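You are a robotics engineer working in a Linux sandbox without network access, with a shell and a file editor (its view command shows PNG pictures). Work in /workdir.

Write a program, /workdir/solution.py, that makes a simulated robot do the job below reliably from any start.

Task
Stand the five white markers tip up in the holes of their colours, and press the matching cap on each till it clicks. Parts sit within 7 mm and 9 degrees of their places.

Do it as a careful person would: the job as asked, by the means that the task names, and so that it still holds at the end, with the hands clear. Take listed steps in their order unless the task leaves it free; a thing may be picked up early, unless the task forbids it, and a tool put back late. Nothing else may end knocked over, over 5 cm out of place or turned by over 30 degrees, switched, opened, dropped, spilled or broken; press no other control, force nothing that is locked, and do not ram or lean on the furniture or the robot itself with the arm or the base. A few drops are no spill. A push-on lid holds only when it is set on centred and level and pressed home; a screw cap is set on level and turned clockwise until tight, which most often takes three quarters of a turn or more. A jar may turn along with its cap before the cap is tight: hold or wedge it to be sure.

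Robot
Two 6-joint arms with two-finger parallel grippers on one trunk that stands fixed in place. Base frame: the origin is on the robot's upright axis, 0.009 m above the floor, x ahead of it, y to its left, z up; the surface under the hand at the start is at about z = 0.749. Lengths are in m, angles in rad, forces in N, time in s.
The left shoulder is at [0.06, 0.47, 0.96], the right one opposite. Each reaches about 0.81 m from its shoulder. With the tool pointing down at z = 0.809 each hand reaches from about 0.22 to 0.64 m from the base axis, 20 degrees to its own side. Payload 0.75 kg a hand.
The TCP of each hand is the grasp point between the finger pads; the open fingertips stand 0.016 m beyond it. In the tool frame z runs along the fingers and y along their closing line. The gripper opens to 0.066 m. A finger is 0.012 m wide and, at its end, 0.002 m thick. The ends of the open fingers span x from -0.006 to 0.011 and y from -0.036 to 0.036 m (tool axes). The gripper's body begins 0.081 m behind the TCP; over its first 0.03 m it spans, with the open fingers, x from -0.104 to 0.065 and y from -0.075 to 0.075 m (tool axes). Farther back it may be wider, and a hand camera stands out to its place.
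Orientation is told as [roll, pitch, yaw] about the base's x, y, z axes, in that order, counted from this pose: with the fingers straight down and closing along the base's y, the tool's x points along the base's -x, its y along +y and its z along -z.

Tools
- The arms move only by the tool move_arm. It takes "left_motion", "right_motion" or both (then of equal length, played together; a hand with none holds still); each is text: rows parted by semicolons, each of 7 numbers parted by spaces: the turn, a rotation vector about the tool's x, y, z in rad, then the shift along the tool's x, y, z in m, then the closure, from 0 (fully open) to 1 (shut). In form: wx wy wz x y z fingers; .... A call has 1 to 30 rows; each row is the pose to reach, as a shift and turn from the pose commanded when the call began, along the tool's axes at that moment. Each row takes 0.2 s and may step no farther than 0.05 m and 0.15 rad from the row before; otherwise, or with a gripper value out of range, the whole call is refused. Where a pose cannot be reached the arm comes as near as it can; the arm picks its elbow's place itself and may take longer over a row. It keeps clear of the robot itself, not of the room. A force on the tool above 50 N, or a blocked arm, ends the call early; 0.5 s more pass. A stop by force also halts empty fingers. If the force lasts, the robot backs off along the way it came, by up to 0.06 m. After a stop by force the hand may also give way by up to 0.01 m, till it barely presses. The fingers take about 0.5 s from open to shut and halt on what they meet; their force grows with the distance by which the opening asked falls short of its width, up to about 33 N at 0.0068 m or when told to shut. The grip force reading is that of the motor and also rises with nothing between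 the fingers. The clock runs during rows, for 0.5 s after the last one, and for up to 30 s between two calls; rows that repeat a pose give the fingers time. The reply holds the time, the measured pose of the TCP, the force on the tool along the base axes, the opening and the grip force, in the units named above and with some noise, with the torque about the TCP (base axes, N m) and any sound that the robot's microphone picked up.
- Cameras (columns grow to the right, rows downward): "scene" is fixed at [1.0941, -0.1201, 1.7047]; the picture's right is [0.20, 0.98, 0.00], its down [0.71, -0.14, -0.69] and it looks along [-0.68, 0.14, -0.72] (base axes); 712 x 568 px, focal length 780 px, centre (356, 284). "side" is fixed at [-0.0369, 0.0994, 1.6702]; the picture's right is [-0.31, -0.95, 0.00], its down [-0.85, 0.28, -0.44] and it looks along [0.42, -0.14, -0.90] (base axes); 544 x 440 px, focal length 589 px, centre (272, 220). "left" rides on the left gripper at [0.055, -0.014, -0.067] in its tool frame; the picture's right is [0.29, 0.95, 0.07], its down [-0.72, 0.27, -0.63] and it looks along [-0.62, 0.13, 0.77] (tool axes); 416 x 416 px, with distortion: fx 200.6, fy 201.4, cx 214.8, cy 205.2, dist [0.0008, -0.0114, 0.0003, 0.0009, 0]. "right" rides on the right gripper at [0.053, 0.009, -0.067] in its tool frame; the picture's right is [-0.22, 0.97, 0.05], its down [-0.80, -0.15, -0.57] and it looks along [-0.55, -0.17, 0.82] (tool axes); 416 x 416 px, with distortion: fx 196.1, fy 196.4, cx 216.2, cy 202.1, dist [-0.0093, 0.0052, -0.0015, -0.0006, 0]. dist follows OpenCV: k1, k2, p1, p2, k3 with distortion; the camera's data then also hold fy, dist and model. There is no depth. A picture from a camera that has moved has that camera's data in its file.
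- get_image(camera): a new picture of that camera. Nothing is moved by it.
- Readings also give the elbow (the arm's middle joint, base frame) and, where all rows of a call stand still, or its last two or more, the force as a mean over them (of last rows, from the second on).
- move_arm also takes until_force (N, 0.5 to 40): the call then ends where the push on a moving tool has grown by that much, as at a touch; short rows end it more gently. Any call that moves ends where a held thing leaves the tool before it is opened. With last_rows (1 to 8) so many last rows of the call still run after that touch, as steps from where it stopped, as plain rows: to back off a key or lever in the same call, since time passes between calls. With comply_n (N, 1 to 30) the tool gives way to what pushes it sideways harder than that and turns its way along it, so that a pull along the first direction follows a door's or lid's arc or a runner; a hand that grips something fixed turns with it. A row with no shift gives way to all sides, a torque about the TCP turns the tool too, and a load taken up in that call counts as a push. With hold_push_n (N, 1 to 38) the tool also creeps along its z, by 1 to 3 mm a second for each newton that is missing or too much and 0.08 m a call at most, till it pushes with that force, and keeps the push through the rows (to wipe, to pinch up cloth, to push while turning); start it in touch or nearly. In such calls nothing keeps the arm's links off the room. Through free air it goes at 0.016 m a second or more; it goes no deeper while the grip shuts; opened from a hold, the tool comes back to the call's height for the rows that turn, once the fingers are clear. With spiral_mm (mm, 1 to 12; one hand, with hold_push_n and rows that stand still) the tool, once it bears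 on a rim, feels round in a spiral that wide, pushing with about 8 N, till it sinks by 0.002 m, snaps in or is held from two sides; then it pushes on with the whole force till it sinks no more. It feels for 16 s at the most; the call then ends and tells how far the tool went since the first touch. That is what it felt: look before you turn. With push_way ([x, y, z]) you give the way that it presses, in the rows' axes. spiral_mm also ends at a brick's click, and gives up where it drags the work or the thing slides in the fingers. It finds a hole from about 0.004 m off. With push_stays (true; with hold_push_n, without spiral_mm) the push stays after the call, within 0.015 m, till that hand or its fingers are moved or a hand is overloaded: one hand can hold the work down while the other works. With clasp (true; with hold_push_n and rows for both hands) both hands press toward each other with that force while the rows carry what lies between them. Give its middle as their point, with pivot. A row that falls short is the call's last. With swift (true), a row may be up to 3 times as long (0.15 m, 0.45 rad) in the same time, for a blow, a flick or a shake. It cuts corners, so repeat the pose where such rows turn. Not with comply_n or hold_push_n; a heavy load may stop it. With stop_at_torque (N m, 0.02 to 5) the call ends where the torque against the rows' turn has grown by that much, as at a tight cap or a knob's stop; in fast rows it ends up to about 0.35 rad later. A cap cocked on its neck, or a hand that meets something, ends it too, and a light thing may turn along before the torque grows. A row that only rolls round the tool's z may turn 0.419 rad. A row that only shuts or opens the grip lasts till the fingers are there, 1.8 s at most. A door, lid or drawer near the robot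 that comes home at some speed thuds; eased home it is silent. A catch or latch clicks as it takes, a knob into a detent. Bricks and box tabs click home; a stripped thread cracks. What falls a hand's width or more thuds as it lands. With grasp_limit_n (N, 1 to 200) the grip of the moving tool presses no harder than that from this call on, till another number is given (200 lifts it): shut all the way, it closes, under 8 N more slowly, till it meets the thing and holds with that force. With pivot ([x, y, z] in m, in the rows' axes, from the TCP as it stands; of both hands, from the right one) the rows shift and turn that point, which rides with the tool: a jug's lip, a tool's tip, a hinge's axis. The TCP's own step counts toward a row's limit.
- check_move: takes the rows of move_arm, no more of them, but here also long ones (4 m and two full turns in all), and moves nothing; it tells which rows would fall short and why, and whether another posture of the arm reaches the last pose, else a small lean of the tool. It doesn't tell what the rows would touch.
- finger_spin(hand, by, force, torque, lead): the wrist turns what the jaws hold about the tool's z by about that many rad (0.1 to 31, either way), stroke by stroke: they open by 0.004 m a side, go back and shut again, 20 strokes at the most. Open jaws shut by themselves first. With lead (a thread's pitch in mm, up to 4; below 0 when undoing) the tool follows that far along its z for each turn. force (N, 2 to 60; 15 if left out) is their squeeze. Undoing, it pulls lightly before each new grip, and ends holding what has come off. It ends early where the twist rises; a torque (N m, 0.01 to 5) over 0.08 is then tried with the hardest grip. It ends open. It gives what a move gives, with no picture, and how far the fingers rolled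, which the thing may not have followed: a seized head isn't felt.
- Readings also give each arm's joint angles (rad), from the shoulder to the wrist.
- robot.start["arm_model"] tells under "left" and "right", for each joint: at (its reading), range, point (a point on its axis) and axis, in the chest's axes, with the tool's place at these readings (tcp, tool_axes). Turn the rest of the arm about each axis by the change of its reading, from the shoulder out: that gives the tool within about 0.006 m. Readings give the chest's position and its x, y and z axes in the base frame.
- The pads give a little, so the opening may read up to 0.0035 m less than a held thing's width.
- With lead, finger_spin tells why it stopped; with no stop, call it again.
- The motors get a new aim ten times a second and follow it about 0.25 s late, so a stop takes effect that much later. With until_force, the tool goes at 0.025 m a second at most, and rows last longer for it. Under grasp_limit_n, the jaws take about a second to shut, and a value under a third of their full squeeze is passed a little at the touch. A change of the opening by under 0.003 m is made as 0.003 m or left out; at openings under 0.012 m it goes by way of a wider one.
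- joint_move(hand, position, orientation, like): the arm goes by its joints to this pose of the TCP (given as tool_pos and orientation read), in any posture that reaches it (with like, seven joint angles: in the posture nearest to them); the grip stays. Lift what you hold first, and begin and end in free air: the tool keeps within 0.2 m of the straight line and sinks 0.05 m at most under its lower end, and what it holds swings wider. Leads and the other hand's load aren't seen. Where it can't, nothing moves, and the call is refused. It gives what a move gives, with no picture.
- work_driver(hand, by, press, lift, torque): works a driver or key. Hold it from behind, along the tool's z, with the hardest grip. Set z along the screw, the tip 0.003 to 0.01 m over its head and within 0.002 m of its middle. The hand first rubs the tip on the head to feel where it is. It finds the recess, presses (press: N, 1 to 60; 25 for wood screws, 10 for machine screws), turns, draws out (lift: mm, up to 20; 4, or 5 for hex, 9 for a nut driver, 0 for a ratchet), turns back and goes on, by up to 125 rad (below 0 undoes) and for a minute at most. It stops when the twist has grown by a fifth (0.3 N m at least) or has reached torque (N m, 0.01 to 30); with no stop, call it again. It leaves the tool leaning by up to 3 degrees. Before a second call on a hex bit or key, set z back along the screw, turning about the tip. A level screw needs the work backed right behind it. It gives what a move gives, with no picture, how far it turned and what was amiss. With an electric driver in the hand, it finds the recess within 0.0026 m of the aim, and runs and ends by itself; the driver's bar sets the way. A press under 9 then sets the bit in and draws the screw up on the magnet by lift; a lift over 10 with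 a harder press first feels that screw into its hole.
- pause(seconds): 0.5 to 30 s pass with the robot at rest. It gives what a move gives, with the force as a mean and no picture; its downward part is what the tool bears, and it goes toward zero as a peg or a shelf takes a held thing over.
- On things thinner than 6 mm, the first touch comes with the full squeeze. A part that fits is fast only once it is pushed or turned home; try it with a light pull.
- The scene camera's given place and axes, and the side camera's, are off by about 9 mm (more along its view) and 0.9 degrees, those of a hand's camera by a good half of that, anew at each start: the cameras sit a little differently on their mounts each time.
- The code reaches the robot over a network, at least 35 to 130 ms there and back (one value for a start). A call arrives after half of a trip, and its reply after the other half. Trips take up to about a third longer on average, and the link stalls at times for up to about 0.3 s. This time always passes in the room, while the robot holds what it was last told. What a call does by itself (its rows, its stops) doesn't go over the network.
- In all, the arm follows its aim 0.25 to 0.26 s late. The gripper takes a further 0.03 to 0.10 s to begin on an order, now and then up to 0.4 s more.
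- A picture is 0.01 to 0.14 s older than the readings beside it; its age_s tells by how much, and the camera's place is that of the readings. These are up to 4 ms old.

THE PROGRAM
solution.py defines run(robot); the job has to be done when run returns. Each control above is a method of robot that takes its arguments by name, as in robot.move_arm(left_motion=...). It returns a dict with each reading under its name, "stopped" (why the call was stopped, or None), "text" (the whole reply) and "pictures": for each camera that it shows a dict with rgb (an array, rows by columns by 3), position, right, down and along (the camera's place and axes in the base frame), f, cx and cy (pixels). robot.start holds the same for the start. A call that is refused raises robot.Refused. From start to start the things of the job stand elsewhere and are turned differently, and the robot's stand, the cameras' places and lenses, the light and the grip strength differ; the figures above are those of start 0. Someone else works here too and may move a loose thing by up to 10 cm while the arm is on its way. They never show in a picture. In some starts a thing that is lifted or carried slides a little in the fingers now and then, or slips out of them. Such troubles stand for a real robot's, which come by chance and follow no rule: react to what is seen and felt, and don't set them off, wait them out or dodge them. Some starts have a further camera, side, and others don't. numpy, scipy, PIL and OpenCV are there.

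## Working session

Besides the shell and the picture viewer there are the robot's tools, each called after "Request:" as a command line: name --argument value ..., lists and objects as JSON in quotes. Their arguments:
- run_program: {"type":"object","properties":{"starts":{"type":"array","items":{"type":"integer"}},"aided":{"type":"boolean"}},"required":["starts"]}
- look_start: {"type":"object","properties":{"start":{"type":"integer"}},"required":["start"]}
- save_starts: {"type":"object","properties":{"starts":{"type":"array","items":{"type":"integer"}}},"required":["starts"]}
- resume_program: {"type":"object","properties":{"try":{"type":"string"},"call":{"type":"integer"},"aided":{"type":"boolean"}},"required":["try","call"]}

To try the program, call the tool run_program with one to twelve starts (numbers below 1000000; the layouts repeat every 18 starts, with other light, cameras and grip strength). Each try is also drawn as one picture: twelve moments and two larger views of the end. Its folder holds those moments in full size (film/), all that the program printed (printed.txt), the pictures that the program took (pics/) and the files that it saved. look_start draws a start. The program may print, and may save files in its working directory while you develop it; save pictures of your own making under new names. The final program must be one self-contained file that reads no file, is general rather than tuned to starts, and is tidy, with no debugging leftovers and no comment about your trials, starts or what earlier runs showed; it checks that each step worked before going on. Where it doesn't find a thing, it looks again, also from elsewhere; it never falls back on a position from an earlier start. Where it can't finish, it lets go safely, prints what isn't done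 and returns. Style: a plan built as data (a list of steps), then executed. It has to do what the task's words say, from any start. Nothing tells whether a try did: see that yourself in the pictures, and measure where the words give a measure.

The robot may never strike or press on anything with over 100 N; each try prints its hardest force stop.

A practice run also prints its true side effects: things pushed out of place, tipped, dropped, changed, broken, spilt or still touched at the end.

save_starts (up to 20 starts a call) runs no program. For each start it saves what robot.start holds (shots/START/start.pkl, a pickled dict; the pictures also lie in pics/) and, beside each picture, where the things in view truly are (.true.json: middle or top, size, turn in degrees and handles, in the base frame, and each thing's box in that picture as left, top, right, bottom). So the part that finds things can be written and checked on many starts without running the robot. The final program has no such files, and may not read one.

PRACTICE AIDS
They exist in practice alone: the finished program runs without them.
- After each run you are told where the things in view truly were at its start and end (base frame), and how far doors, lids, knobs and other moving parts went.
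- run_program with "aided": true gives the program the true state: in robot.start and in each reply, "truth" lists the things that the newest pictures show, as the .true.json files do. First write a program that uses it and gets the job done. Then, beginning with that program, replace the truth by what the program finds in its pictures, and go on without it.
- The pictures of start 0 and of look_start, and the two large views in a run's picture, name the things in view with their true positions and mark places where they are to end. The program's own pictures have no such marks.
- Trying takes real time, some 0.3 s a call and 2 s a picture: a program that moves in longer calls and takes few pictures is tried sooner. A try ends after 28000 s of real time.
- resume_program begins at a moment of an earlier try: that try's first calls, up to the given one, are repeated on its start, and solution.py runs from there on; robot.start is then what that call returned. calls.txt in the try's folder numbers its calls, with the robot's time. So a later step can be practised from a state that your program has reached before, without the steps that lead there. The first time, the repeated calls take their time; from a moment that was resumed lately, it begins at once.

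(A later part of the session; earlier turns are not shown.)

```bash
cd /workdir && cat src/k_handle.py src/l_run.py
```

```text
# ---------------------------------------------------------------- handling a part

SLID = {'marker': np.array([0.01, 0.3, 0.01, 0.005, 0.0005, 0.003]),
        'cap': np.array([0.01, 0.15, 0.01, 0.005, 0.0005, 0.0004])}
KEPT = np.array([0.004, 0.003, 0.004, 0.002, 0.0003, 0.0002])
SIDEWAYS = np.array([0.0005, 0.0005, 0.3, 0.0001, 0.003, 0.001])
FAR_TO_NEAR = (14, 10, 6, 4, 2, 2)
SWIVELS = np.linspace(-0.9, 0.9, 7)
THINNEST_GRIP = 0.008


def between_pads(grasp):
    """The pose into which closing fingers push a part that lies across them."""
    axis = unit(grasp[:3, 2] * (1, 0, 1))
    return frame(np.c_[np.cross(Y, axis), Y, axis], grasp[:3, 3] * (1, 0, 1))


def take(world, part, arm, hold):
    """Pick up a lying part, looking at it again from above and from close by."""
    make_way_for(world, arm)
    arm.set_fingers(hold.opening)
    travel(world, arm, arm.joints_for(shifted(pick_pose(world, part.pose, hold), HOVER * Z)))
    for rise, tolerance in ((0.018, 0.002), (0.001, 0.0012)):
        if arm.blocked:
            raise StepFailed(f'something is in the way of the {arm.side} hand')
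        picture = world.look(arm.side)
        pose = refit(world, part, part.pose, [picture], (12, 8, 4, 2, 2), SAME_HEIGHT)
        trace('take', part.name, (pose[:3, 3] - part.pose[:3, 3]) * 1e3, match(part.patches, pose, world.scale, picture))
        draw(picture, part, pose, world)
        if (match(part.patches, pose, world.scale, picture) or 0) < 0.4:
            part.state = 'lost'
            raise StepFailed(f'the {part.name} is no longer where it was')
        part.pose = pose
        if part.kind == 'cap':
            weigh_ends(world, part, [picture])
        if part.pose[:3, 2] @ pose[:3, 2] < 0:
            raise StepFailed(f'the {part.name} lies the other way round')
        arm.settle(shifted(pick_pose(world, pose, hold), rise * Z), tolerance)
    arm.set_fingers(0)
    if arm.width < THINNEST_GRIP:
        part.state = 'lost'
        raise StepFailed(f'the fingers missed the {part.name}')
    grasp = inverse(arm.tool) @ part.pose
    trace('gripped', arm.width, arm.force, carry(grasp, hold.at * world.scale * Z) * 1e3, grasp[:3, 3] * 1e3, grasp[:3, 2] * 57.3)
    arm.load, arm.hold, part.state = part, hold, 'held'
    arm.grasp = grasp if hold.opening == ENDWISE else between_pads(grasp)
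    arm.glide(shifted(arm.tool, HOVER * Z), STEADY)
    check_load(world, arm, [world.look(arm.side)])


def check_load(world, arm, pictures):
    """See that the part is still held, and how it sits in the fingers. The hand's picture comes first."""
    part = arm.load
    if arm.width < THINNEST_GRIP:
        raise StepFailed(f'the {part.name} has slipped out')
    own, *others = (seen_from(picture, inverse(arm.tool) @ picture.pose) for picture in pictures)
    mask_fingers(own, arm.camera_in_tool, [np.sign(arm.camera_in_tool[1, 3])])
    pinch = frame(at=carry(arm.grasp, arm.hold.at * Z))
    sight = pinch[:3, 3] - own.eye
    along_sight = pinch @ frame(rot(np.arctan2(sight[0], sight[2]) * Y))

    def fitted(turn, pivot, spread, reaches):
        start = pinch @ frame(rot(turn * Y)) @ inverse(pinch) @ arm.grasp
        grasp = fit_pose(part.patches, start, world.scale, [own], pivot, spread, reaches)
        return match(part.patches, grasp, world.scale, own) or 0, grasp

    kept = fitted(0, pinch, KEPT, (4, 2, 2))
    turns = [0] if kept[0] > 0.5 else SWIVELS
    slid = max((fitted(turn, along_sight, SLID[part.kind], FAR_TO_NEAR) for turn in turns), key=lambda fit: fit[0])
    if max(kept[0], slid[0]) < 0.3:
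        part.state = 'lost'
        raise StepFailed(f'the {part.name} is not seen between the fingers')
    ends = np.outer((0, LENGTH[part.kind]), Z)
    shift = norm(own.project(carry(slid[1], ends)) - own.project(carry(kept[1], ends))).max()
    arm.grasp = slid[1] if shift > 3.5 and slid[0] > max(0.45, kept[0] + 0.1) else kept[1]
    if others:
        arm.grasp = fit_pose(part.patches, arm.grasp, world.scale, [own, *others],
                             pinch, SLID[part.kind] / 5, (3, 2, 2))
    trace('load', arm.width, *[np.r_[g[:3, 3] * 1e3, np.degrees(np.arcsin(g[2, 2]))] for g in (kept[1], slid[1], arm.grasp)], [float(kept[0]), float(slid[0])], shift)
    draw(own, part, arm.grasp, world)


def let_go(arm, opening, state):
    arm.set_fingers(opening)
    if arm.width > opening + 0.006:
        raise StepFailed(f'the {arm.load.name} clings to a finger')
    arm.load.state, arm.load = state, None


def lay_down(world, arm, pose):
    """Lay the held part on the table, at about this pose."""
    part, tool = arm.load, pick_pose(world, pose, laying_hold(arm.hold, arm.grasp))
    balls = spine(world, part, tool @ arm.grasp)
    tool = shifted(tool, max(0, world.table - (balls[:, 2] - balls[:, 3]).min()) * Z)
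    travel(world, arm, arm.joints_for(shifted(tool, HOVER / 2 * Z)))
    arm.settle(shifted(tool, 0.005 * Z), 0.002)
    arm.glide(tool)
    part.pose = world.resting(part, arm.tool @ arm.grasp)
    state = 'lying' if arm.width > THINNEST_GRIP else 'lost'
    arm.set_fingers(arm.hold.opening)
    if arm.hold.opening == ENDWISE:
        arm.glide(shifted(tool, -0.003 * Z))
    arm.glide(shifted(tool, HOVER * Z), STEADY)
    let_go(arm, NARROW, state)


def lay_ready(world, part, standing=()):
    """See to it that a part lies where an arm can take it to its hole. Returns that arm and hold."""
    keep_track(world)
    options = working_options(world, part)
    for last_try in (False, False, True):
        if part.state != 'lying':
            raise StepFailed(f'the {part.name} is no longer where it was')
        if part.kind == 'cap' and part.certainty < SURE and is_level(part.pose):
            find_mouth(world, part)
        balls = obstacles(world, [part], standing)
        worth, arm, hold = best_pick(world, options, part.pose, balls)
        move = None if worth > EASY or last_try else plan_relocation(world, part, options, balls, max(0, 1.5 * worth))
        trace('plan', part.name, worth, arm.side, tuple(hold), list(options.values()), move and (move[0].side, tuple(move[1]), move[2][:3, 3] * 1e3))
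        if move is None:
            break
        arm, hold, pose = move
        take(world, part, arm, hold)
        lay_down(world, arm, pose)
    if worth <= 0:
        raise StepFailed(f'no arm can take the {part.name} to its hole')
    return arm, hold


def bring(world, part, height):
    """Fetch a part and hold it upright, a little back from that height over its hole. Returns arm and yaw."""
    arm, hold = lay_ready(world, part)
    take(world, part, arm, hold)
    worth, yaw = best_approach(world, arm, part, arm.grasp)
    if worth < -0.5:
        raise StepFailed(f'the {part.name} sits badly in the fingers')
    tool = upright_pose(arm.grasp, world.hole(part.colour) + height * Z, yaw)
    travel(world, arm, arm.joints_for(drawn_back(tool, STAND_OFF)))
    return arm, yaw


def stand_in_place(world):
    """See by the fixed cameras that the stand is where the arm is heading. Returns their pictures."""
    expected, pictures = world.stand.pose, world.overview()
    check_stand(world, pictures)
    if norm(world.stand.pose[:3, 3] - expected[:3, 3]) > 0.01:
        raise StepFailed('the stand has been moved')
    return pictures


def in_line(arm, entrance, height, yaw):
    """Where the tool holds its part on the z of this frame, with the lower end at that height."""
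    return upright_pose(arm.grasp, carry(entrance, height * Z), yaw, entrance[:3, 2])


def poise(world, arm, entrance, yaw):
    """Hold the part just above where it is to go in, and check on it. Returns the picture."""
    arm.settle(in_line(arm, entrance, 0.008, yaw), 0.002)
    picture = world.look(arm.side)
    check_load(world, arm, [picture])
    return picture


def dips_in(arm, entrance, yaw, tolerance):
    """Lower the part a little way, too little to push hard on a rim. Returns whether it went in.

    Only the shoulder moves for this, so that friction keeps the other joints exactly where they are.
    """
    entering = arm.joints_for(in_line(arm, entrance, -0.001, yaw))
    down = np.eye(6)[1] / norm(entrance[:2, 3] - arm.shoulder[:2])
    arm.settle(arm.tool_at(entering - 0.004 * down), tolerance)
    arm.move([arm.joints + (0.007 - depth_in(arm, entrance)) * down], CREEPING)
    trace('probe', ((arm.tool @ arm.grasp)[:3, 3] - entrance[:3, 3]) @ rot(yaw * Z) * 1e3, arm.force)
    return depth_in(arm, entrance) > 0.0035


def depth_in(arm, entrance):
    return entrance[2, 3] - (arm.tool @ arm.grasp)[2, 3]


def hole_seen(world, colour, picture):
    """Where a hole is by a hand's own picture, if that shows it. This makes up for what the calibration leaves."""
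    stand, hole = world.stand, world.hole(colour)
    pose = fit_pose(stand.patches, stand.pose, world.scale, [picture], frame(at=hole),
                    (0.005, 0.005, 0.02, 0.002, 0.002, 0.001), (6, 4, 2, 2))
    trace('hole', (carry(pose, stand.holes[colour] * world.scale) - hole) * 1e3, match(stand.patches, pose, world.scale, picture))
    return carry(pose, stand.holes[colour] * world.scale) if confirming(world, stand, pose, [picture]) else hole


def confirm_standing(world, marker, picture):
    """Line a standing marker up with a hand's picture, which tells its direction well and its distance badly."""
    pivot = frame(rot(heading(marker.pose[:3, 3] - picture.eye) * Z), marker.pose[:3, 3])
    pose = fit_pose(marker.patches[1:], marker.pose, world.scale, [picture], pivot, SIDEWAYS, FAR_TO_NEAR)
    confirmed = (match(marker.patches[1:], pose, world.scale, picture) or 0) > 0.45
    trace('lined', (pose[:3, 3] - marker.pose[:3, 3]) @ pivot[:3, :3] * 1e3, match(marker.patches[1:], pose, world.scale, picture))
    draw(picture, marker, pose, world)
    if confirmed:
        marker.pose = pose
    return confirmed


# ---------------------------------------------------------------- the steps of the job

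PROBES = np.array([(0, 0, 0), (-1, 0, 0), (1, 0, 0), (0, 1.5, 0), (0, -1.5, 0), (-2, 0, 0), (2, 0, 0),
                   (-3.5, 0, 0), (3.5, 0, 0)]) / 1000


def keep_in_reach(world, part):
    """Move a part away from the stand if the standing markers would bar the hands from it."""
    balls = np.vstack([obstacles(world, world.parts), pillars(world, COLOURS)])
    ways = [best_pick(world, working_options(world, part), part.pose, balls)]
    if ways[0][0] < EASY and max(way[0] for way in ways + ways_to_move(world, part, balls)) < EASY:
        lay_ready(world, part, COLOURS)


def stand_marker(world, marker):
    colour = marker.colour
    arm, yaw = bring(world, marker, 0.01)
    picture, others = world.look(arm.side), stand_in_place(world)
    hole = hole_seen(world, colour, picture)
    others = [seen_from(other, shifted(other.pose, hole - world.hole(colour))) for other in others]
    check_load(world, arm, [picture, *others])
    for probe in PROBES:
        entrance = frame(at=hole + rot(yaw * Z) @ probe)
        poise(world, arm, entrance, yaw)
        if dips_in(arm, entrance, yaw, 0.0008):
            break
    else:
        arm.glide(in_line(arm, entrance, 0.015, yaw))
        raise StepFailed(f'the {marker.name} does not go into its hole')
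    balls = obstacles(world)
    tools = [in_line(arm, entrance, -depth, yaw) for depth in np.linspace(0.034, 0.019, 6)]
    arm.glide(next((tool for tool in tools if ease(world, arm, [tool], balls, LOOSE) > 0.2), tools[-1]))
    trace('down', depth_in(arm, entrance) * 1e3, arm.force)
    if depth_in(arm, entrance) < 0.014:
        arm.glide(in_line(arm, entrance, 0.015, yaw))
        raise StepFailed(f'the {marker.name} jams in its hole')
    marker.pose = arm.tool @ arm.grasp
    let_go(arm, LOOSE, 'placed')
    arm.glide(drawn_back(arm.tool, STAND_OFF), STEADY)
    arm.set_fingers(ENDWISE)
    picture = world.look(arm.side)
    marker.pose = standing_pose(world, marker, [picture], FAR_TO_NEAR)
    if not confirm_standing(world, marker, picture):
        marker.state = 'lost'
        raise StepFailed(f'the {marker.name} does not stand in its hole')


def goes_over(world, arm, marker, tip, yaw):
    """Lower the held cap by stages. Returns whether it went down, and round the marker rather than beside it."""
    if not dips_in(arm, tip, yaw, 0.0012):
        return False
    for depth in (0.012, 0.023):
        arm.glide(in_line(arm, tip, -depth, yaw), CREEPING)
        trace('over', depth_in(arm, tip) * 1e3, arm.force)
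        if depth_in(arm, tip) < 0.56 * depth:
            return False
    pose = standing_pose(world, marker, [world.look(arm.side)], FAR_TO_NEAR)
    trace('coax', carry(inverse(pose) @ arm.tool, arm.grasp[:3, 3]) * 1e3)
    return norm(carry(inverse(pose) @ arm.tool, arm.grasp[:3, 3])[:2]) < 0.0055


def put_cap_on(world, cap):
    """Lower a cap over the tip of its marker and let it slide down. The open fingers stay round it."""
    marker = world.markers[cap.colour]
    to_tip = frame(at=LENGTH['marker'] * world.scale * Z)
    arm, yaw = bring(world, cap, to_tip[2, 3] - HOLE_DEPTH + 0.01)
    waiting, arm.clicked, marker_seen = arm.tool, False, False
    for probe in 2 * PROBES[[0, 0, 1, 2]]:
        check_load(world, arm, [world.look(arm.side)])
        marker.pose = standing_pose(world, marker, stand_in_place(world), (8, 6, 4, 2, 2))
        if confirm_standing(world, marker, poise(world, arm, marker.pose @ to_tip, yaw)):
            marker_seen, tip = True, shifted(marker.pose @ to_tip, rot(yaw * Z) @ probe)
            if goes_over(world, arm, marker, tip, yaw) or arm.clicked:
                cap.pose, cap.approach = arm.tool @ arm.grasp, (arm, arm.grasp, yaw)
                let_go(arm, LOOSE, 'placed')
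                return
            arm.glide(in_line(arm, tip, 0.012, yaw))
        arm.glide(waiting, STEADY)
    if not marker_seen:
        marker.state = 'lost'
        raise StepFailed(f'the {marker.name} is not seen in its hole')
    cap.certainty = 0
    raise StepFailed(f'the {cap.name} does not go over the tip')


def neck_is_covered(world, marker, picture):
    """Whether the cap has come down far enough to hide a standing marker's white neck."""
    axis = carry(marker.pose, np.outer(SHOULDER + np.linspace(0.005, 0.008, 4), Z) * world.scale)
    toward = unit((picture.eye - axis[0]) * (1, 1, 0))
    points = np.vstack([axis + HALF_WIDTH * toward + side * np.cross(Z, toward) for side in (-0.003, 0, 0.003)])
    trace('covered', np.mean(sample(picture.labels, picture.project(points)) > 0))
    return np.mean(sample(picture.labels, picture.project(points)) > 0) > 0.6


def press_down(arm, farthest):
    """Push straight down, harder and harder, until it clicks or the hand has sunk that far."""
    start, correction = arm.tool, np.zeros(6)
    arm.way = np.sign(arm.joints_for(shifted(start, -0.005 * Z)) - arm.joints).astype(int)
    for force in range(4, HARDEST_PRESS + 1, 4):
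        sunk = start[2, 3] - arm.tool[2, 3]
        if arm.clicked or norm(arm.force) > HARDEST_PRESS or sunk > farthest:
            break
        goal = arm.joints_for(shifted(start, -sunk * Z))
        correction += 0.6 * (goal - arm.joints)
        arm.play([goal - arm.sag(goal) + arm.way * FRICTION + arm.give(goal, -force * Z) + correction] * 2)
        trace('press', force, (arm.tool[:3, 3] - start[:3, 3]) * 1e3, arm.force)
    arm.glide(arm.tool)


def press_on_top(world, arm, marker, yaw):
    """Press on a cap with the flank of the shut fingers, which does not depend on how well the pads grip."""
    top = carry(marker.pose, (SHOULDER + LENGTH['cap']) * world.scale * Z)
    arm.glide(upright_pose(FLANK, top + 0.018 * Z, yaw))
    arm.set_fingers(0)
    arm.settle(upright_pose(FLANK, top + 0.005 * Z, yaw), 0.0015)
    arm.glide(upright_pose(FLANK, top, yaw), CREEPING)
    press_down(arm, 0.012)
    arm.glide(upright_pose(FLANK, top + 0.015 * Z, yaw))


def way_to_cap(world, cap):
    """The arm, the grasp and the yaw by which to take hold of a cap that is loose on its marker."""
    options = working_options(world, cap)
    arm, hold = max(options, key=options.get)
    grasp = planned_grasp(world, hold)
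    return arm, grasp, best_approach(world, arm, cap, grasp)[1]


def press_cap(world, cap):
    """Pinch and release a cap until it has dropped past the step in the marker's neck, then press it home."""
    marker, (arm, grasp, yaw) = world.markers[cap.colour], cap.approach or way_to_cap(world, cap)
    tool = upright_pose(grasp, carry(marker.pose, (SHOULDER * world.scale + 0.002) * Z), yaw)
    if norm(tool[:3, 3] - arm.tool[:3, 3]) > 0.025:
        make_way_for(world, arm)
        arm.clicked = False
        arm.set_fingers(LOOSE)
        travel(world, arm, arm.joints_for(drawn_back(tool, STAND_OFF)))
    for nudge in 2 * PROBES[:7]:
        arm.settle(shifted(tool, rot(yaw * Z) @ nudge), 0.0015)
        covered = neck_is_covered(world, marker, world.look(arm.side))
        arm.set_fingers(0)
        if arm.width < THINNEST_GRIP:
            cap.state = 'lost'
            raise StepFailed(f'the {cap.name} has come off')
        if covered:
            press_down(arm, 0.006)
        arm.set_fingers(LOOSE)
        if covered:
            break
    if not arm.clicked:
        press_on_top(world, arm, marker, yaw)
    cap.state = 'home' if arm.clicked else 'placed'
    arm.glide(drawn_back(arm.tool, STAND_OFF), STEADY)
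    if cap.state != 'home':
        raise StepFailed(f'the {cap.name} does not click')


def withdraw(world, arm):
    """Back out of a tight spot: straight up with a load, else by the freest straight way."""
    balls, tool = obstacles(world), arm.tool
    if headroom(world, arm, arm.joints, balls) > 0.012 and not arm.blocked:
        return
    ways = [unit(up * Z - back * tool[:3, 2]) for up, back in ((1, 0), (0, 1), (1, 1))]

    def freedom(way):
        postures = [arm.joints_for(shifted(tool, distance * way)) for distance in (0.01, 0.025, 0.05)]
        return sum(headroom(world, arm, joints, balls) + min(0, arm.room(joints)) for joints in postures)

    arm.glide(shifted(tool, HOVER * Z if arm.load else STAND_OFF * max(ways, key=freedom)))


def recover(world):
    """After a failed step: get the hands free, and lay back what they still hold."""
    for arm in world.arms:
        if arm.load and (arm.load.state == 'lost' or arm.width < THINNEST_GRIP):
            arm.load.pose = arm.tool @ arm.grasp
            let_go(arm, arm.hold.opening, 'lost')
        if not arm.load and arm.opening < LOOSE:
            arm.set_fingers(max(LOOSE, arm.width + 0.006))
        withdraw(world, arm)
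        if arm.load:
            balls, level = obstacles(world), laying_hold(arm.hold, arm.grasp)
            places = (pose for pose in itertools.chain([arm.load.pose], free_places(world, arm.load))
                      if is_level(pose) and ease_of_pick(world, arm, pose, level, balls) > EASY)
            lay_down(world, arm, next(places, arm.load.pose))
# ---------------------------------------------------------------- the plan

# A step is due whenever the parts that it needs are in the states that it names.
Step = namedtuple('Step', 'stage task action parts needs tries once', defaults=((), (), 6, False))


def build_plan(world):
    """The job as a list of steps; the holes that are hardest to get at between other markers come first."""
    def find(stage, part):
        return Step(stage, f'find the {part.name}', search, (part,), ((part, 'lost'),), tries=3)

    colours = sorted(COLOURS, key=lambda colour: max(working_options(world, world.markers[colour], COLOURS).values()))
    markers, caps = ([parts[colour] for colour in colours] for parts in (world.markers, world.caps))
    plan = [find(1, part)._replace(tries=1) for part in world.parts]
    for part in markers[1:] + caps:
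        plan += [Step(1, f'keep the {part.name} within reach', keep_in_reach, (part,), ((part, 'lying'),), once=True)]
    for marker in markers:
        plan += [find(2, marker),
                 Step(2, f'stand the {marker.name} in its hole', stand_marker, (marker,), ((marker, 'lying'),))]
    for marker, cap in zip(markers, caps):
        plan += [find(3, cap),
                 Step(3, f'put the {cap.name} on', put_cap_on, (cap,), ((cap, 'lying'), (marker, 'placed'))),
                 Step(3, f'press the {cap.name} till it clicks', press_cap, (cap,), ((cap, 'placed'),))]
    return plan


def attempt(world, task, action, *parts):
    try:
        action(world, *parts)
    except (StepFailed, world.robot.Refused, np.linalg.LinAlgError) as trouble:
        print(f'Trying to {task}: {trouble}.')
        trace('FAILED', task, trouble)
        return False
    return True


def execute(world, plan):
    """Work through the stages in order. A step that fails twice waits for the rest of its stage."""
    failures, finished = Counter(), set()
    while due := [step for step in plan if step not in finished and failures[step] < step.tries
                  and all(part.state == state for part, state in step.needs)]:
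        step = min(due, key=lambda step: (step.stage, failures[step] // 2))
        trace('STEP', step.task)
        if attempt(world, step.task, step.action, *step.parts):
            if step.once:
                finished.add(step)
            continue
        failures[step] += 1
        if not any(attempt(world, 'get the hands free', recover) for _ in range(3)):
            break


def clear_hand(world, arm):
    """Set down what the hand still holds, right below it, and bring the arm to rest."""
    if arm.load:
        balls = spine(world, arm.load, arm.tool @ arm.grasp)
        lift = (balls[:, 2] - balls[:, 3]).min() - world.table
        try:
            arm.glide(shifted(arm.tool, -lift * Z))
        finally:
            let_go(arm, arm.hold.opening, 'lost')
    withdraw(world, arm)
    park(world, arm)


def run(robot):
    world = World(robot)
    execute(world, [Step(0, 'survey the table', survey, once=True)])
    if world.calibrated:
        execute(world, build_plan(world))
    for arm in world.arms:
        attempt(world, f'take the {arm.side} hand clear', clear_hand, arm)
    left = [part.name for part in world.parts if part.state != ('home' if part.kind == 'cap' else 'placed')]
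    print(f'Not in place: {", ".join(left)}.' if left else 'All five markers stand in their holes, capped.')
```

```bash
cd /workdir && cat dev/t_sim.py dev/m6.py; ls runs | tail -5; grep -n -E "plan|identify|search|fail|upright" runs/029_*251*/trace.txt | cut -c1-220 | head -60
```

```text
from replay import *
import json,time
class R:
    class Refused(Exception):pass
def make(i,rng,disturb=False):
    r=R();r.start=pickle.load(open(f'/workdir/shots/{i}/start.pkl','rb'));th={}
    for f in glob.glob(f'/workdir/shots/{i}/pics/*.true.json'):
        for t in json.load(open(f))['things']: th[t['name'].replace('brush marker','marker').replace('marker cap','cap').replace('marker stand','stand')]=t
    w=World(r);w.scale=th['stand']['size'][0]/.205;w.table=th['red marker']['centre'][2]-.0074
    P=[Picture(c,r.start['pictures'][c],w.table,[]) for c in w.fixed]
    S=most_agreed([s for p in P for s in sight_stand(p,w.table,w.scale,NEAR_TABLE)]);w.stand=S.thing
    w.stand.pose=w.resting(w.stand,frame(S.pose[:3,:3],th['stand']['centre']));w.calibrated=True
    for p in w.parts:
        t=th[p.name];p.pose=lying_pose(np.r_[t['centre'][:2],w.table+.0074],rot(np.radians(t['yaw']+90+180*rng.integers(2)*(disturb or p.kind=='cap'))*Z)@X,LENGTH[p.kind]*w.scale);p.state='lying'
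    for p in P:
        m=np.zeros_like(p.greys)
        for t in json.load(open(f'/workdir/shots/{i}/pics/000_{p.camera}.true.json'))['things']:
            if 'marker' in t['name']: b=t['box'];p.greys[max(0,b[1]):b[3],max(0,b[0]):b[2]]=2
    w.bare=bare_table(w,P)
    for a in w.arms: a.errors=rng.normal(size=18)*a.spread*np.r_[[.4]*9,[.8]*9];a.joints=a.rest
    if disturb:
        for p in rng.choice(w.parts,2,replace=False):
            for _ in range(100):
                d=rng.uniform(.04,.1)*rot(rng.uniform(0,6.3)*Z)@X;T=shifted(p.pose,d);s=spine(w,p,T);o=obstacles(w,[p])
                if (norm(s[:,None,:2]-o[:,:2])-o[:,3]-.007).min()>.012 and s[:,0].min()>.24: p.pose=T;break
    return w
log=[]
def take(w,p,a,h):
    a.load,a.hold,p.state=None,h,'lying';a.width=.044
    travel(w,a,a.joints_for(shifted(pick_pose(w,p.pose,h),HOVER*Z)));g=inverse(pick_pose(w,p.pose,h))@p.pose
    a.load,p.state,a.width=p,'held',.014;a.grasp=g if h.opening==ENDWISE else between_pads(g)
def lay_down(w,a,pose):
    travel(w,a,a.joints_for(shifted(pick_pose(w,pose,a.hold._replace(roll=0)),HOVER*Z)))
    log.append(f'{a.load.name[0]}{a.load.kind[0]}'+'>E'[a.hold.opening==ENDWISE]);a.load.pose,a.load.state,a.load=pose,'lying',None
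def place(w,p):
    a,h=lay_ready(w,p);e=ease_of_pick(w,a,p.pose,h,obstacles(w,[p]));take(w,p,a,h);worth,yaw=best_approach(w,a,p,a.grasp)
    travel(w,a,a.joints_for(drawn_back(upright_pose(a.grasp,w.hole(p.colour)+(.01 if p.kind=='marker' else .098)*Z,yaw),STAND_OFF)))
    if min(e,worth)<.3: log.append(f'{p.name[0]}{p.kind[0]}({e:.2f},{worth:.2f})')
    p.state='placed' if p.kind=='marker' else 'home';a.load=None
def swing(s,P): s.joints=P[-1]
def recover(w):
    for a in w.arms:
        if a.load: a.load.state,a.load='lying',None
Arm.swing=swing
sol.take,sol.lay_down,sol.stand_marker,sol.put_cap_on,sol.recover=take,lay_down,place,place,recover
sol.keep_track=sol.survey=lambda w:None
sol.find_mouth=lambda w,p:None
if os.environ.get('NOEND'): MOVING_HOLDS['cap']=[h for h in MOVING_HOLDS['cap'] if h.opening!=ENDWISE]
sol.print=lambda s:log.append('!'+s.split(': ')[1].replace('no arm can take the ','').replace(' to its hole.','').replace(' marker','M').replace(' cap','C'));sol.MOST_TRIES=3
if __name__=='__main__':
  for i in eval(sys.argv[1]):
    t=time.time();log.clear()
    try: w=make(i%60,np.random.default_rng(i),i>=60)
    except Exception as e: print(i,'nomake');continue
    execute(w,sol.build_plan(w))
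    print(i,i%60%18,w.bare[::12,::12].sum(),' '.join(log),'LEFT '*any(p.state=='lying' for p in w.parts),'%.0fs'%(time.time()-t),flush=True)
_take = take
_S = Counter()


def take(world, part, arm, hold):
    _take(world, part, arm, hold)
    if part.name not in _S and _S[part.kind] < 2 and hold in WORKING_HOLDS[part.kind]:
        at = np.r_[middle_of(part, part.pose)[:2], world.table + (0.002 if part.kind == 'marker' else 0.025)]
        balls = obstacles(world)
        e, yaw = max((ease(world, arm, [t := upright_pose(arm.grasp, at, yaw), drawn_back(t, .05)], balls, LOOSE), yaw) for yaw in np.arange(0, 6.2, .2))
        if e <= 0:
            return
        _S[part.name] += 1; _S[part.kind] += 1
        tool = upright_pose(arm.grasp, at, yaw)
        travel(world, arm, arm.joints_for(shifted(tool, 0.02 * Z)))
        arm.settle(tool, 0.001)
        part.pose = arm.tool @ arm.grasp
        let_go(arm, 0.03, 'lost')
        arm.glide(drawn_back(arm.tool, STAND_OFF))
        trace('FAILED STOOD', part.name, at * 1e3)
        raise StepFailed('test stood')
028_start248
028_start249
028_start250
029_start251
029_start252
4:64 identify red marker [0.96, 0.62, 0.43, 0.55, 0] []
5:64 identify orange marker [0.9, 0.66] []
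6:64 identify green marker [0.91, 0.69] []
7:64 identify blue marker [0.94, 0.62] []
8:64 identify purple marker [0.9, 0.66, 0.69, 0.59] []
9:64 identify red cap [0.88, -0.03, -0.46, -0.04, -0.25, -0.34] []
10:64 identify orange cap [0.86, 0.46, 0.47, -0.16, -0.24] []
11:64 identify green cap [0.93, -0.7, -0.02, 0.11] []
12:64 identify blue cap [0.92, 0.35, -0.85, 0.14, -0.29, -0.08] []
13:64 identify purple cap [0.96, 0.19, -0.55, -0.67, -0.62] []
30:66 plan red marker -0.646 left (0.052, 0.42, -0.1, 0, 0.024) [0.86, 0.76, 0.65, -0.7, -0.59, -0.51] ('right', (0.058, 0, 0, 0, 0.024), array([ 330.6, -114. ,  758. ]))
35:87 plan red marker 0.864 left (0.052, 0.42, 0, 0, 0.024) [0.86, 0.76, 0.65, -0.7, -0.59, -0.51] None
44:112 identify red marker [] []
47:122 identify red marker [] [0.42, 0.42, 0]
50:126 identify red marker [] [0.49, 0, 0.49, 0.13, 0, 0, 0]
53:131 identify red marker [] [0.6, 0, 0.6, 0.48, 0, 0, 0]
56:133 identify red marker [] []
57:133 plan red marker -1 left (0.052, 0.42, 0, 0, 0.024) [0.86, 0.76, 0.65, -0.7, -0.59, -0.51] None
61:135 identify red marker [] []
62:135 plan orange marker 0.746 left (0.052, 0.42, 0.1, 0, 0.024) [1.0, 0.85, 0.72, 0.53, 0.45, 0.39] None
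71:164 identify orange marker [] []
74:172 identify orange marker [] [0.46, 0.46, 0]
77:175 identify orange marker [] [0, 0, 0.61, 0.61, 0, 0, 0, 0, 0]
80:177 plan orange marker -1 left (0.052, 0.42, 0, 0, 0.024) [1.0, 0.85, 0.72, 0.53, 0.45, 0.39] None
84:179 plan green marker -0.205 left (0.052, 0.42, -0.1, 0, 0.024) [0.26, 0.24, 0.21, 0.93, 0.79, 0.67] ('right', (0.058, 0, -0.12, 0, 0.024), array([ 322.4, -120.8,  758. ]))
89:196 plan green marker 0.925 right (0.052, 0.42, 0, 0, 0.024) [0.26, 0.24, 0.21, 0.93, 0.79, 0.67] None
104:228 identify red marker [] []
105:228 plan blue marker -0.560 left (0.052, 0.42, -0.1, 0, 0.024) [0.78, 0.66, 0.56, 0.99, 0.84, 0.72] ('right', (0.058, 0, 0, 3.141592653589793, 0.024), array([ 460.2, -159.1,  758. ]))
110:244 plan blue marker 0.885 right (0.052, 0.42, 0, 0, 0.024) [0.78, 0.66, 0.56, 0.99, 0.84, 0.72] None
135:319 plan purple marker -0.464 left (0.052, 0.42, 0.1, 0, 0.024) [0.82, 0.7, 0.6, 1.0, 0.85, 0.72] ('left', (0.035, 0, 0, 0, 0.024), array([410.9, 218.2, 758. ]))
140:338 plan purple marker 0.824 left (0.052, 0.42, 0, 0, 0.024) [0.82, 0.7, 0.6, 1.0, 0.85, 0.72] None
157:372 plan red marker -1 left (0.052, 0.42, 0, 0, 0.024) [0.96, 0.84, 0.72, -0.7, -0.59, -0.51] None
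161:374 plan red marker -1 left (0.052, 0.42, 0, 0, 0.024) [0.96, 0.84, 0.72, -0.7, -0.59, -0.51] None
165:376 plan orange marker -1 left (0.052, 0.42, 0, 0, 0.024) [1.0, 0.85, 0.72, -0.42, -0.3, -0.25] None
169:378 plan orange marker -1 left (0.052, 0.42, 0, 0, 0.024) [1.0, 0.85, 0.72, -0.42, -0.3, -0.25] None
173:380 plan red marker -1 left (0.052, 0.42, 0, 0, 0.024) [0.96, 0.84, 0.72, -0.7, -0.59, -0.51] None
177:382 plan red marker -1 left (0.052, 0.42, 0, 0, 0.024) [0.96, 0.84, 0.72, -0.7, -0.59, -0.51] None
181:384 plan orange marker -1 left (0.052, 0.42, 0, 0, 0.024) [1.0, 0.85, 0.72, -0.42, -0.3, -0.25] None
185:386 plan orange marker -1 left (0.052, 0.42, 0, 0, 0.024) [1.0, 0.85, 0.72, -0.42, -0.3, -0.25] None
189:388 plan green cap 0.862 left (0.019, 0.42, 0, 0, 0.024) [0.86, 0.36, 0.06, 0.91, 0.64, 0.31] None
200:413 identify green cap [0.91] []
203:422 identify green cap [0.46, 0.45] [0.91, 0.29, 0.36, 0, 0.37]
207:424 plan green cap -1 left (0.019, 0.42, 0, 0, 0.024) [0.86, 0.36, 0.06, 0.91, 0.64, 0.31] None
211:426 plan blue cap 0.001 left (0.019, 0.3, 0, 0, 0.024) [0.5, 0.0, -0.48, 0.99, 0.82, 0.58] ('left', (0.017, 0, 0, 0, 0.024), array([353. ,  58.2, 758. ]))
218:444 plan blue cap 0.820 right (0.019, 0.3, 0, 0, 0.024) [0.5, 0.0, -0.48, 0.99, 0.82, 0.58] None
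241:482 plan purple cap 0.824 left (0.019, 0.42, 0, 0, 0.024) [0.82, 0.7, 0.52, 1.0, 0.85, 0.72] None
252:502 identify purple cap [0.69] []
255:510 identify purple cap [0.37, 0.42, 0.38] [0.93, 0, 0.33, 0.4, 0.43]
259:512 plan purple cap -1 left (0.019, 0.42, 0, 0, 0.024) [0.82, 0.7, 0.53, 1.0, 0.85, 0.72] None
263:514 plan green cap -1 left (0.019, 0.42, 0, 0, 0.024) [0.86, 0.36, 0.06, 0.41, 0.35, 0.31] None
267:516 plan green cap -1 left (0.019, 0.42, 0, 0, 0.024) [0.86, 0.36, 0.06, 0.41, 0.35, 0.31] None
271:518 plan purple cap -1 left (0.019, 0.42, 0, 0, 0.024) [0.82, 0.7, 0.53, 1.0, 0.85, 0.72] None
275:520 plan purple cap -1 left (0.019, 0.42, 0, 0, 0.024) [0.82, 0.7, 0.53, 1.0, 0.85, 0.72] None
279:522 plan green cap -1 left (0.019, 0.42, 0, 0, 0.024) [0.86, 0.36, 0.06, 0.41, 0.35, 0.31] None
283:524 plan green cap -1 left (0.019, 0.42, 0, 0, 0.024) [0.86, 0.36, 0.06, 0.41, 0.35, 0.31] None
287:526 plan purple cap -1 left (0.019, 0.42, 0, 0, 0.024) [0.82, 0.7, 0.53, 1.0, 0.85, 0.72] None
291:528 plan purple cap -1 left (0.019, 0.42, 0, 0, 0.024) [0.82, 0.7, 0.53, 1.0, 0.85, 0.72] None
```

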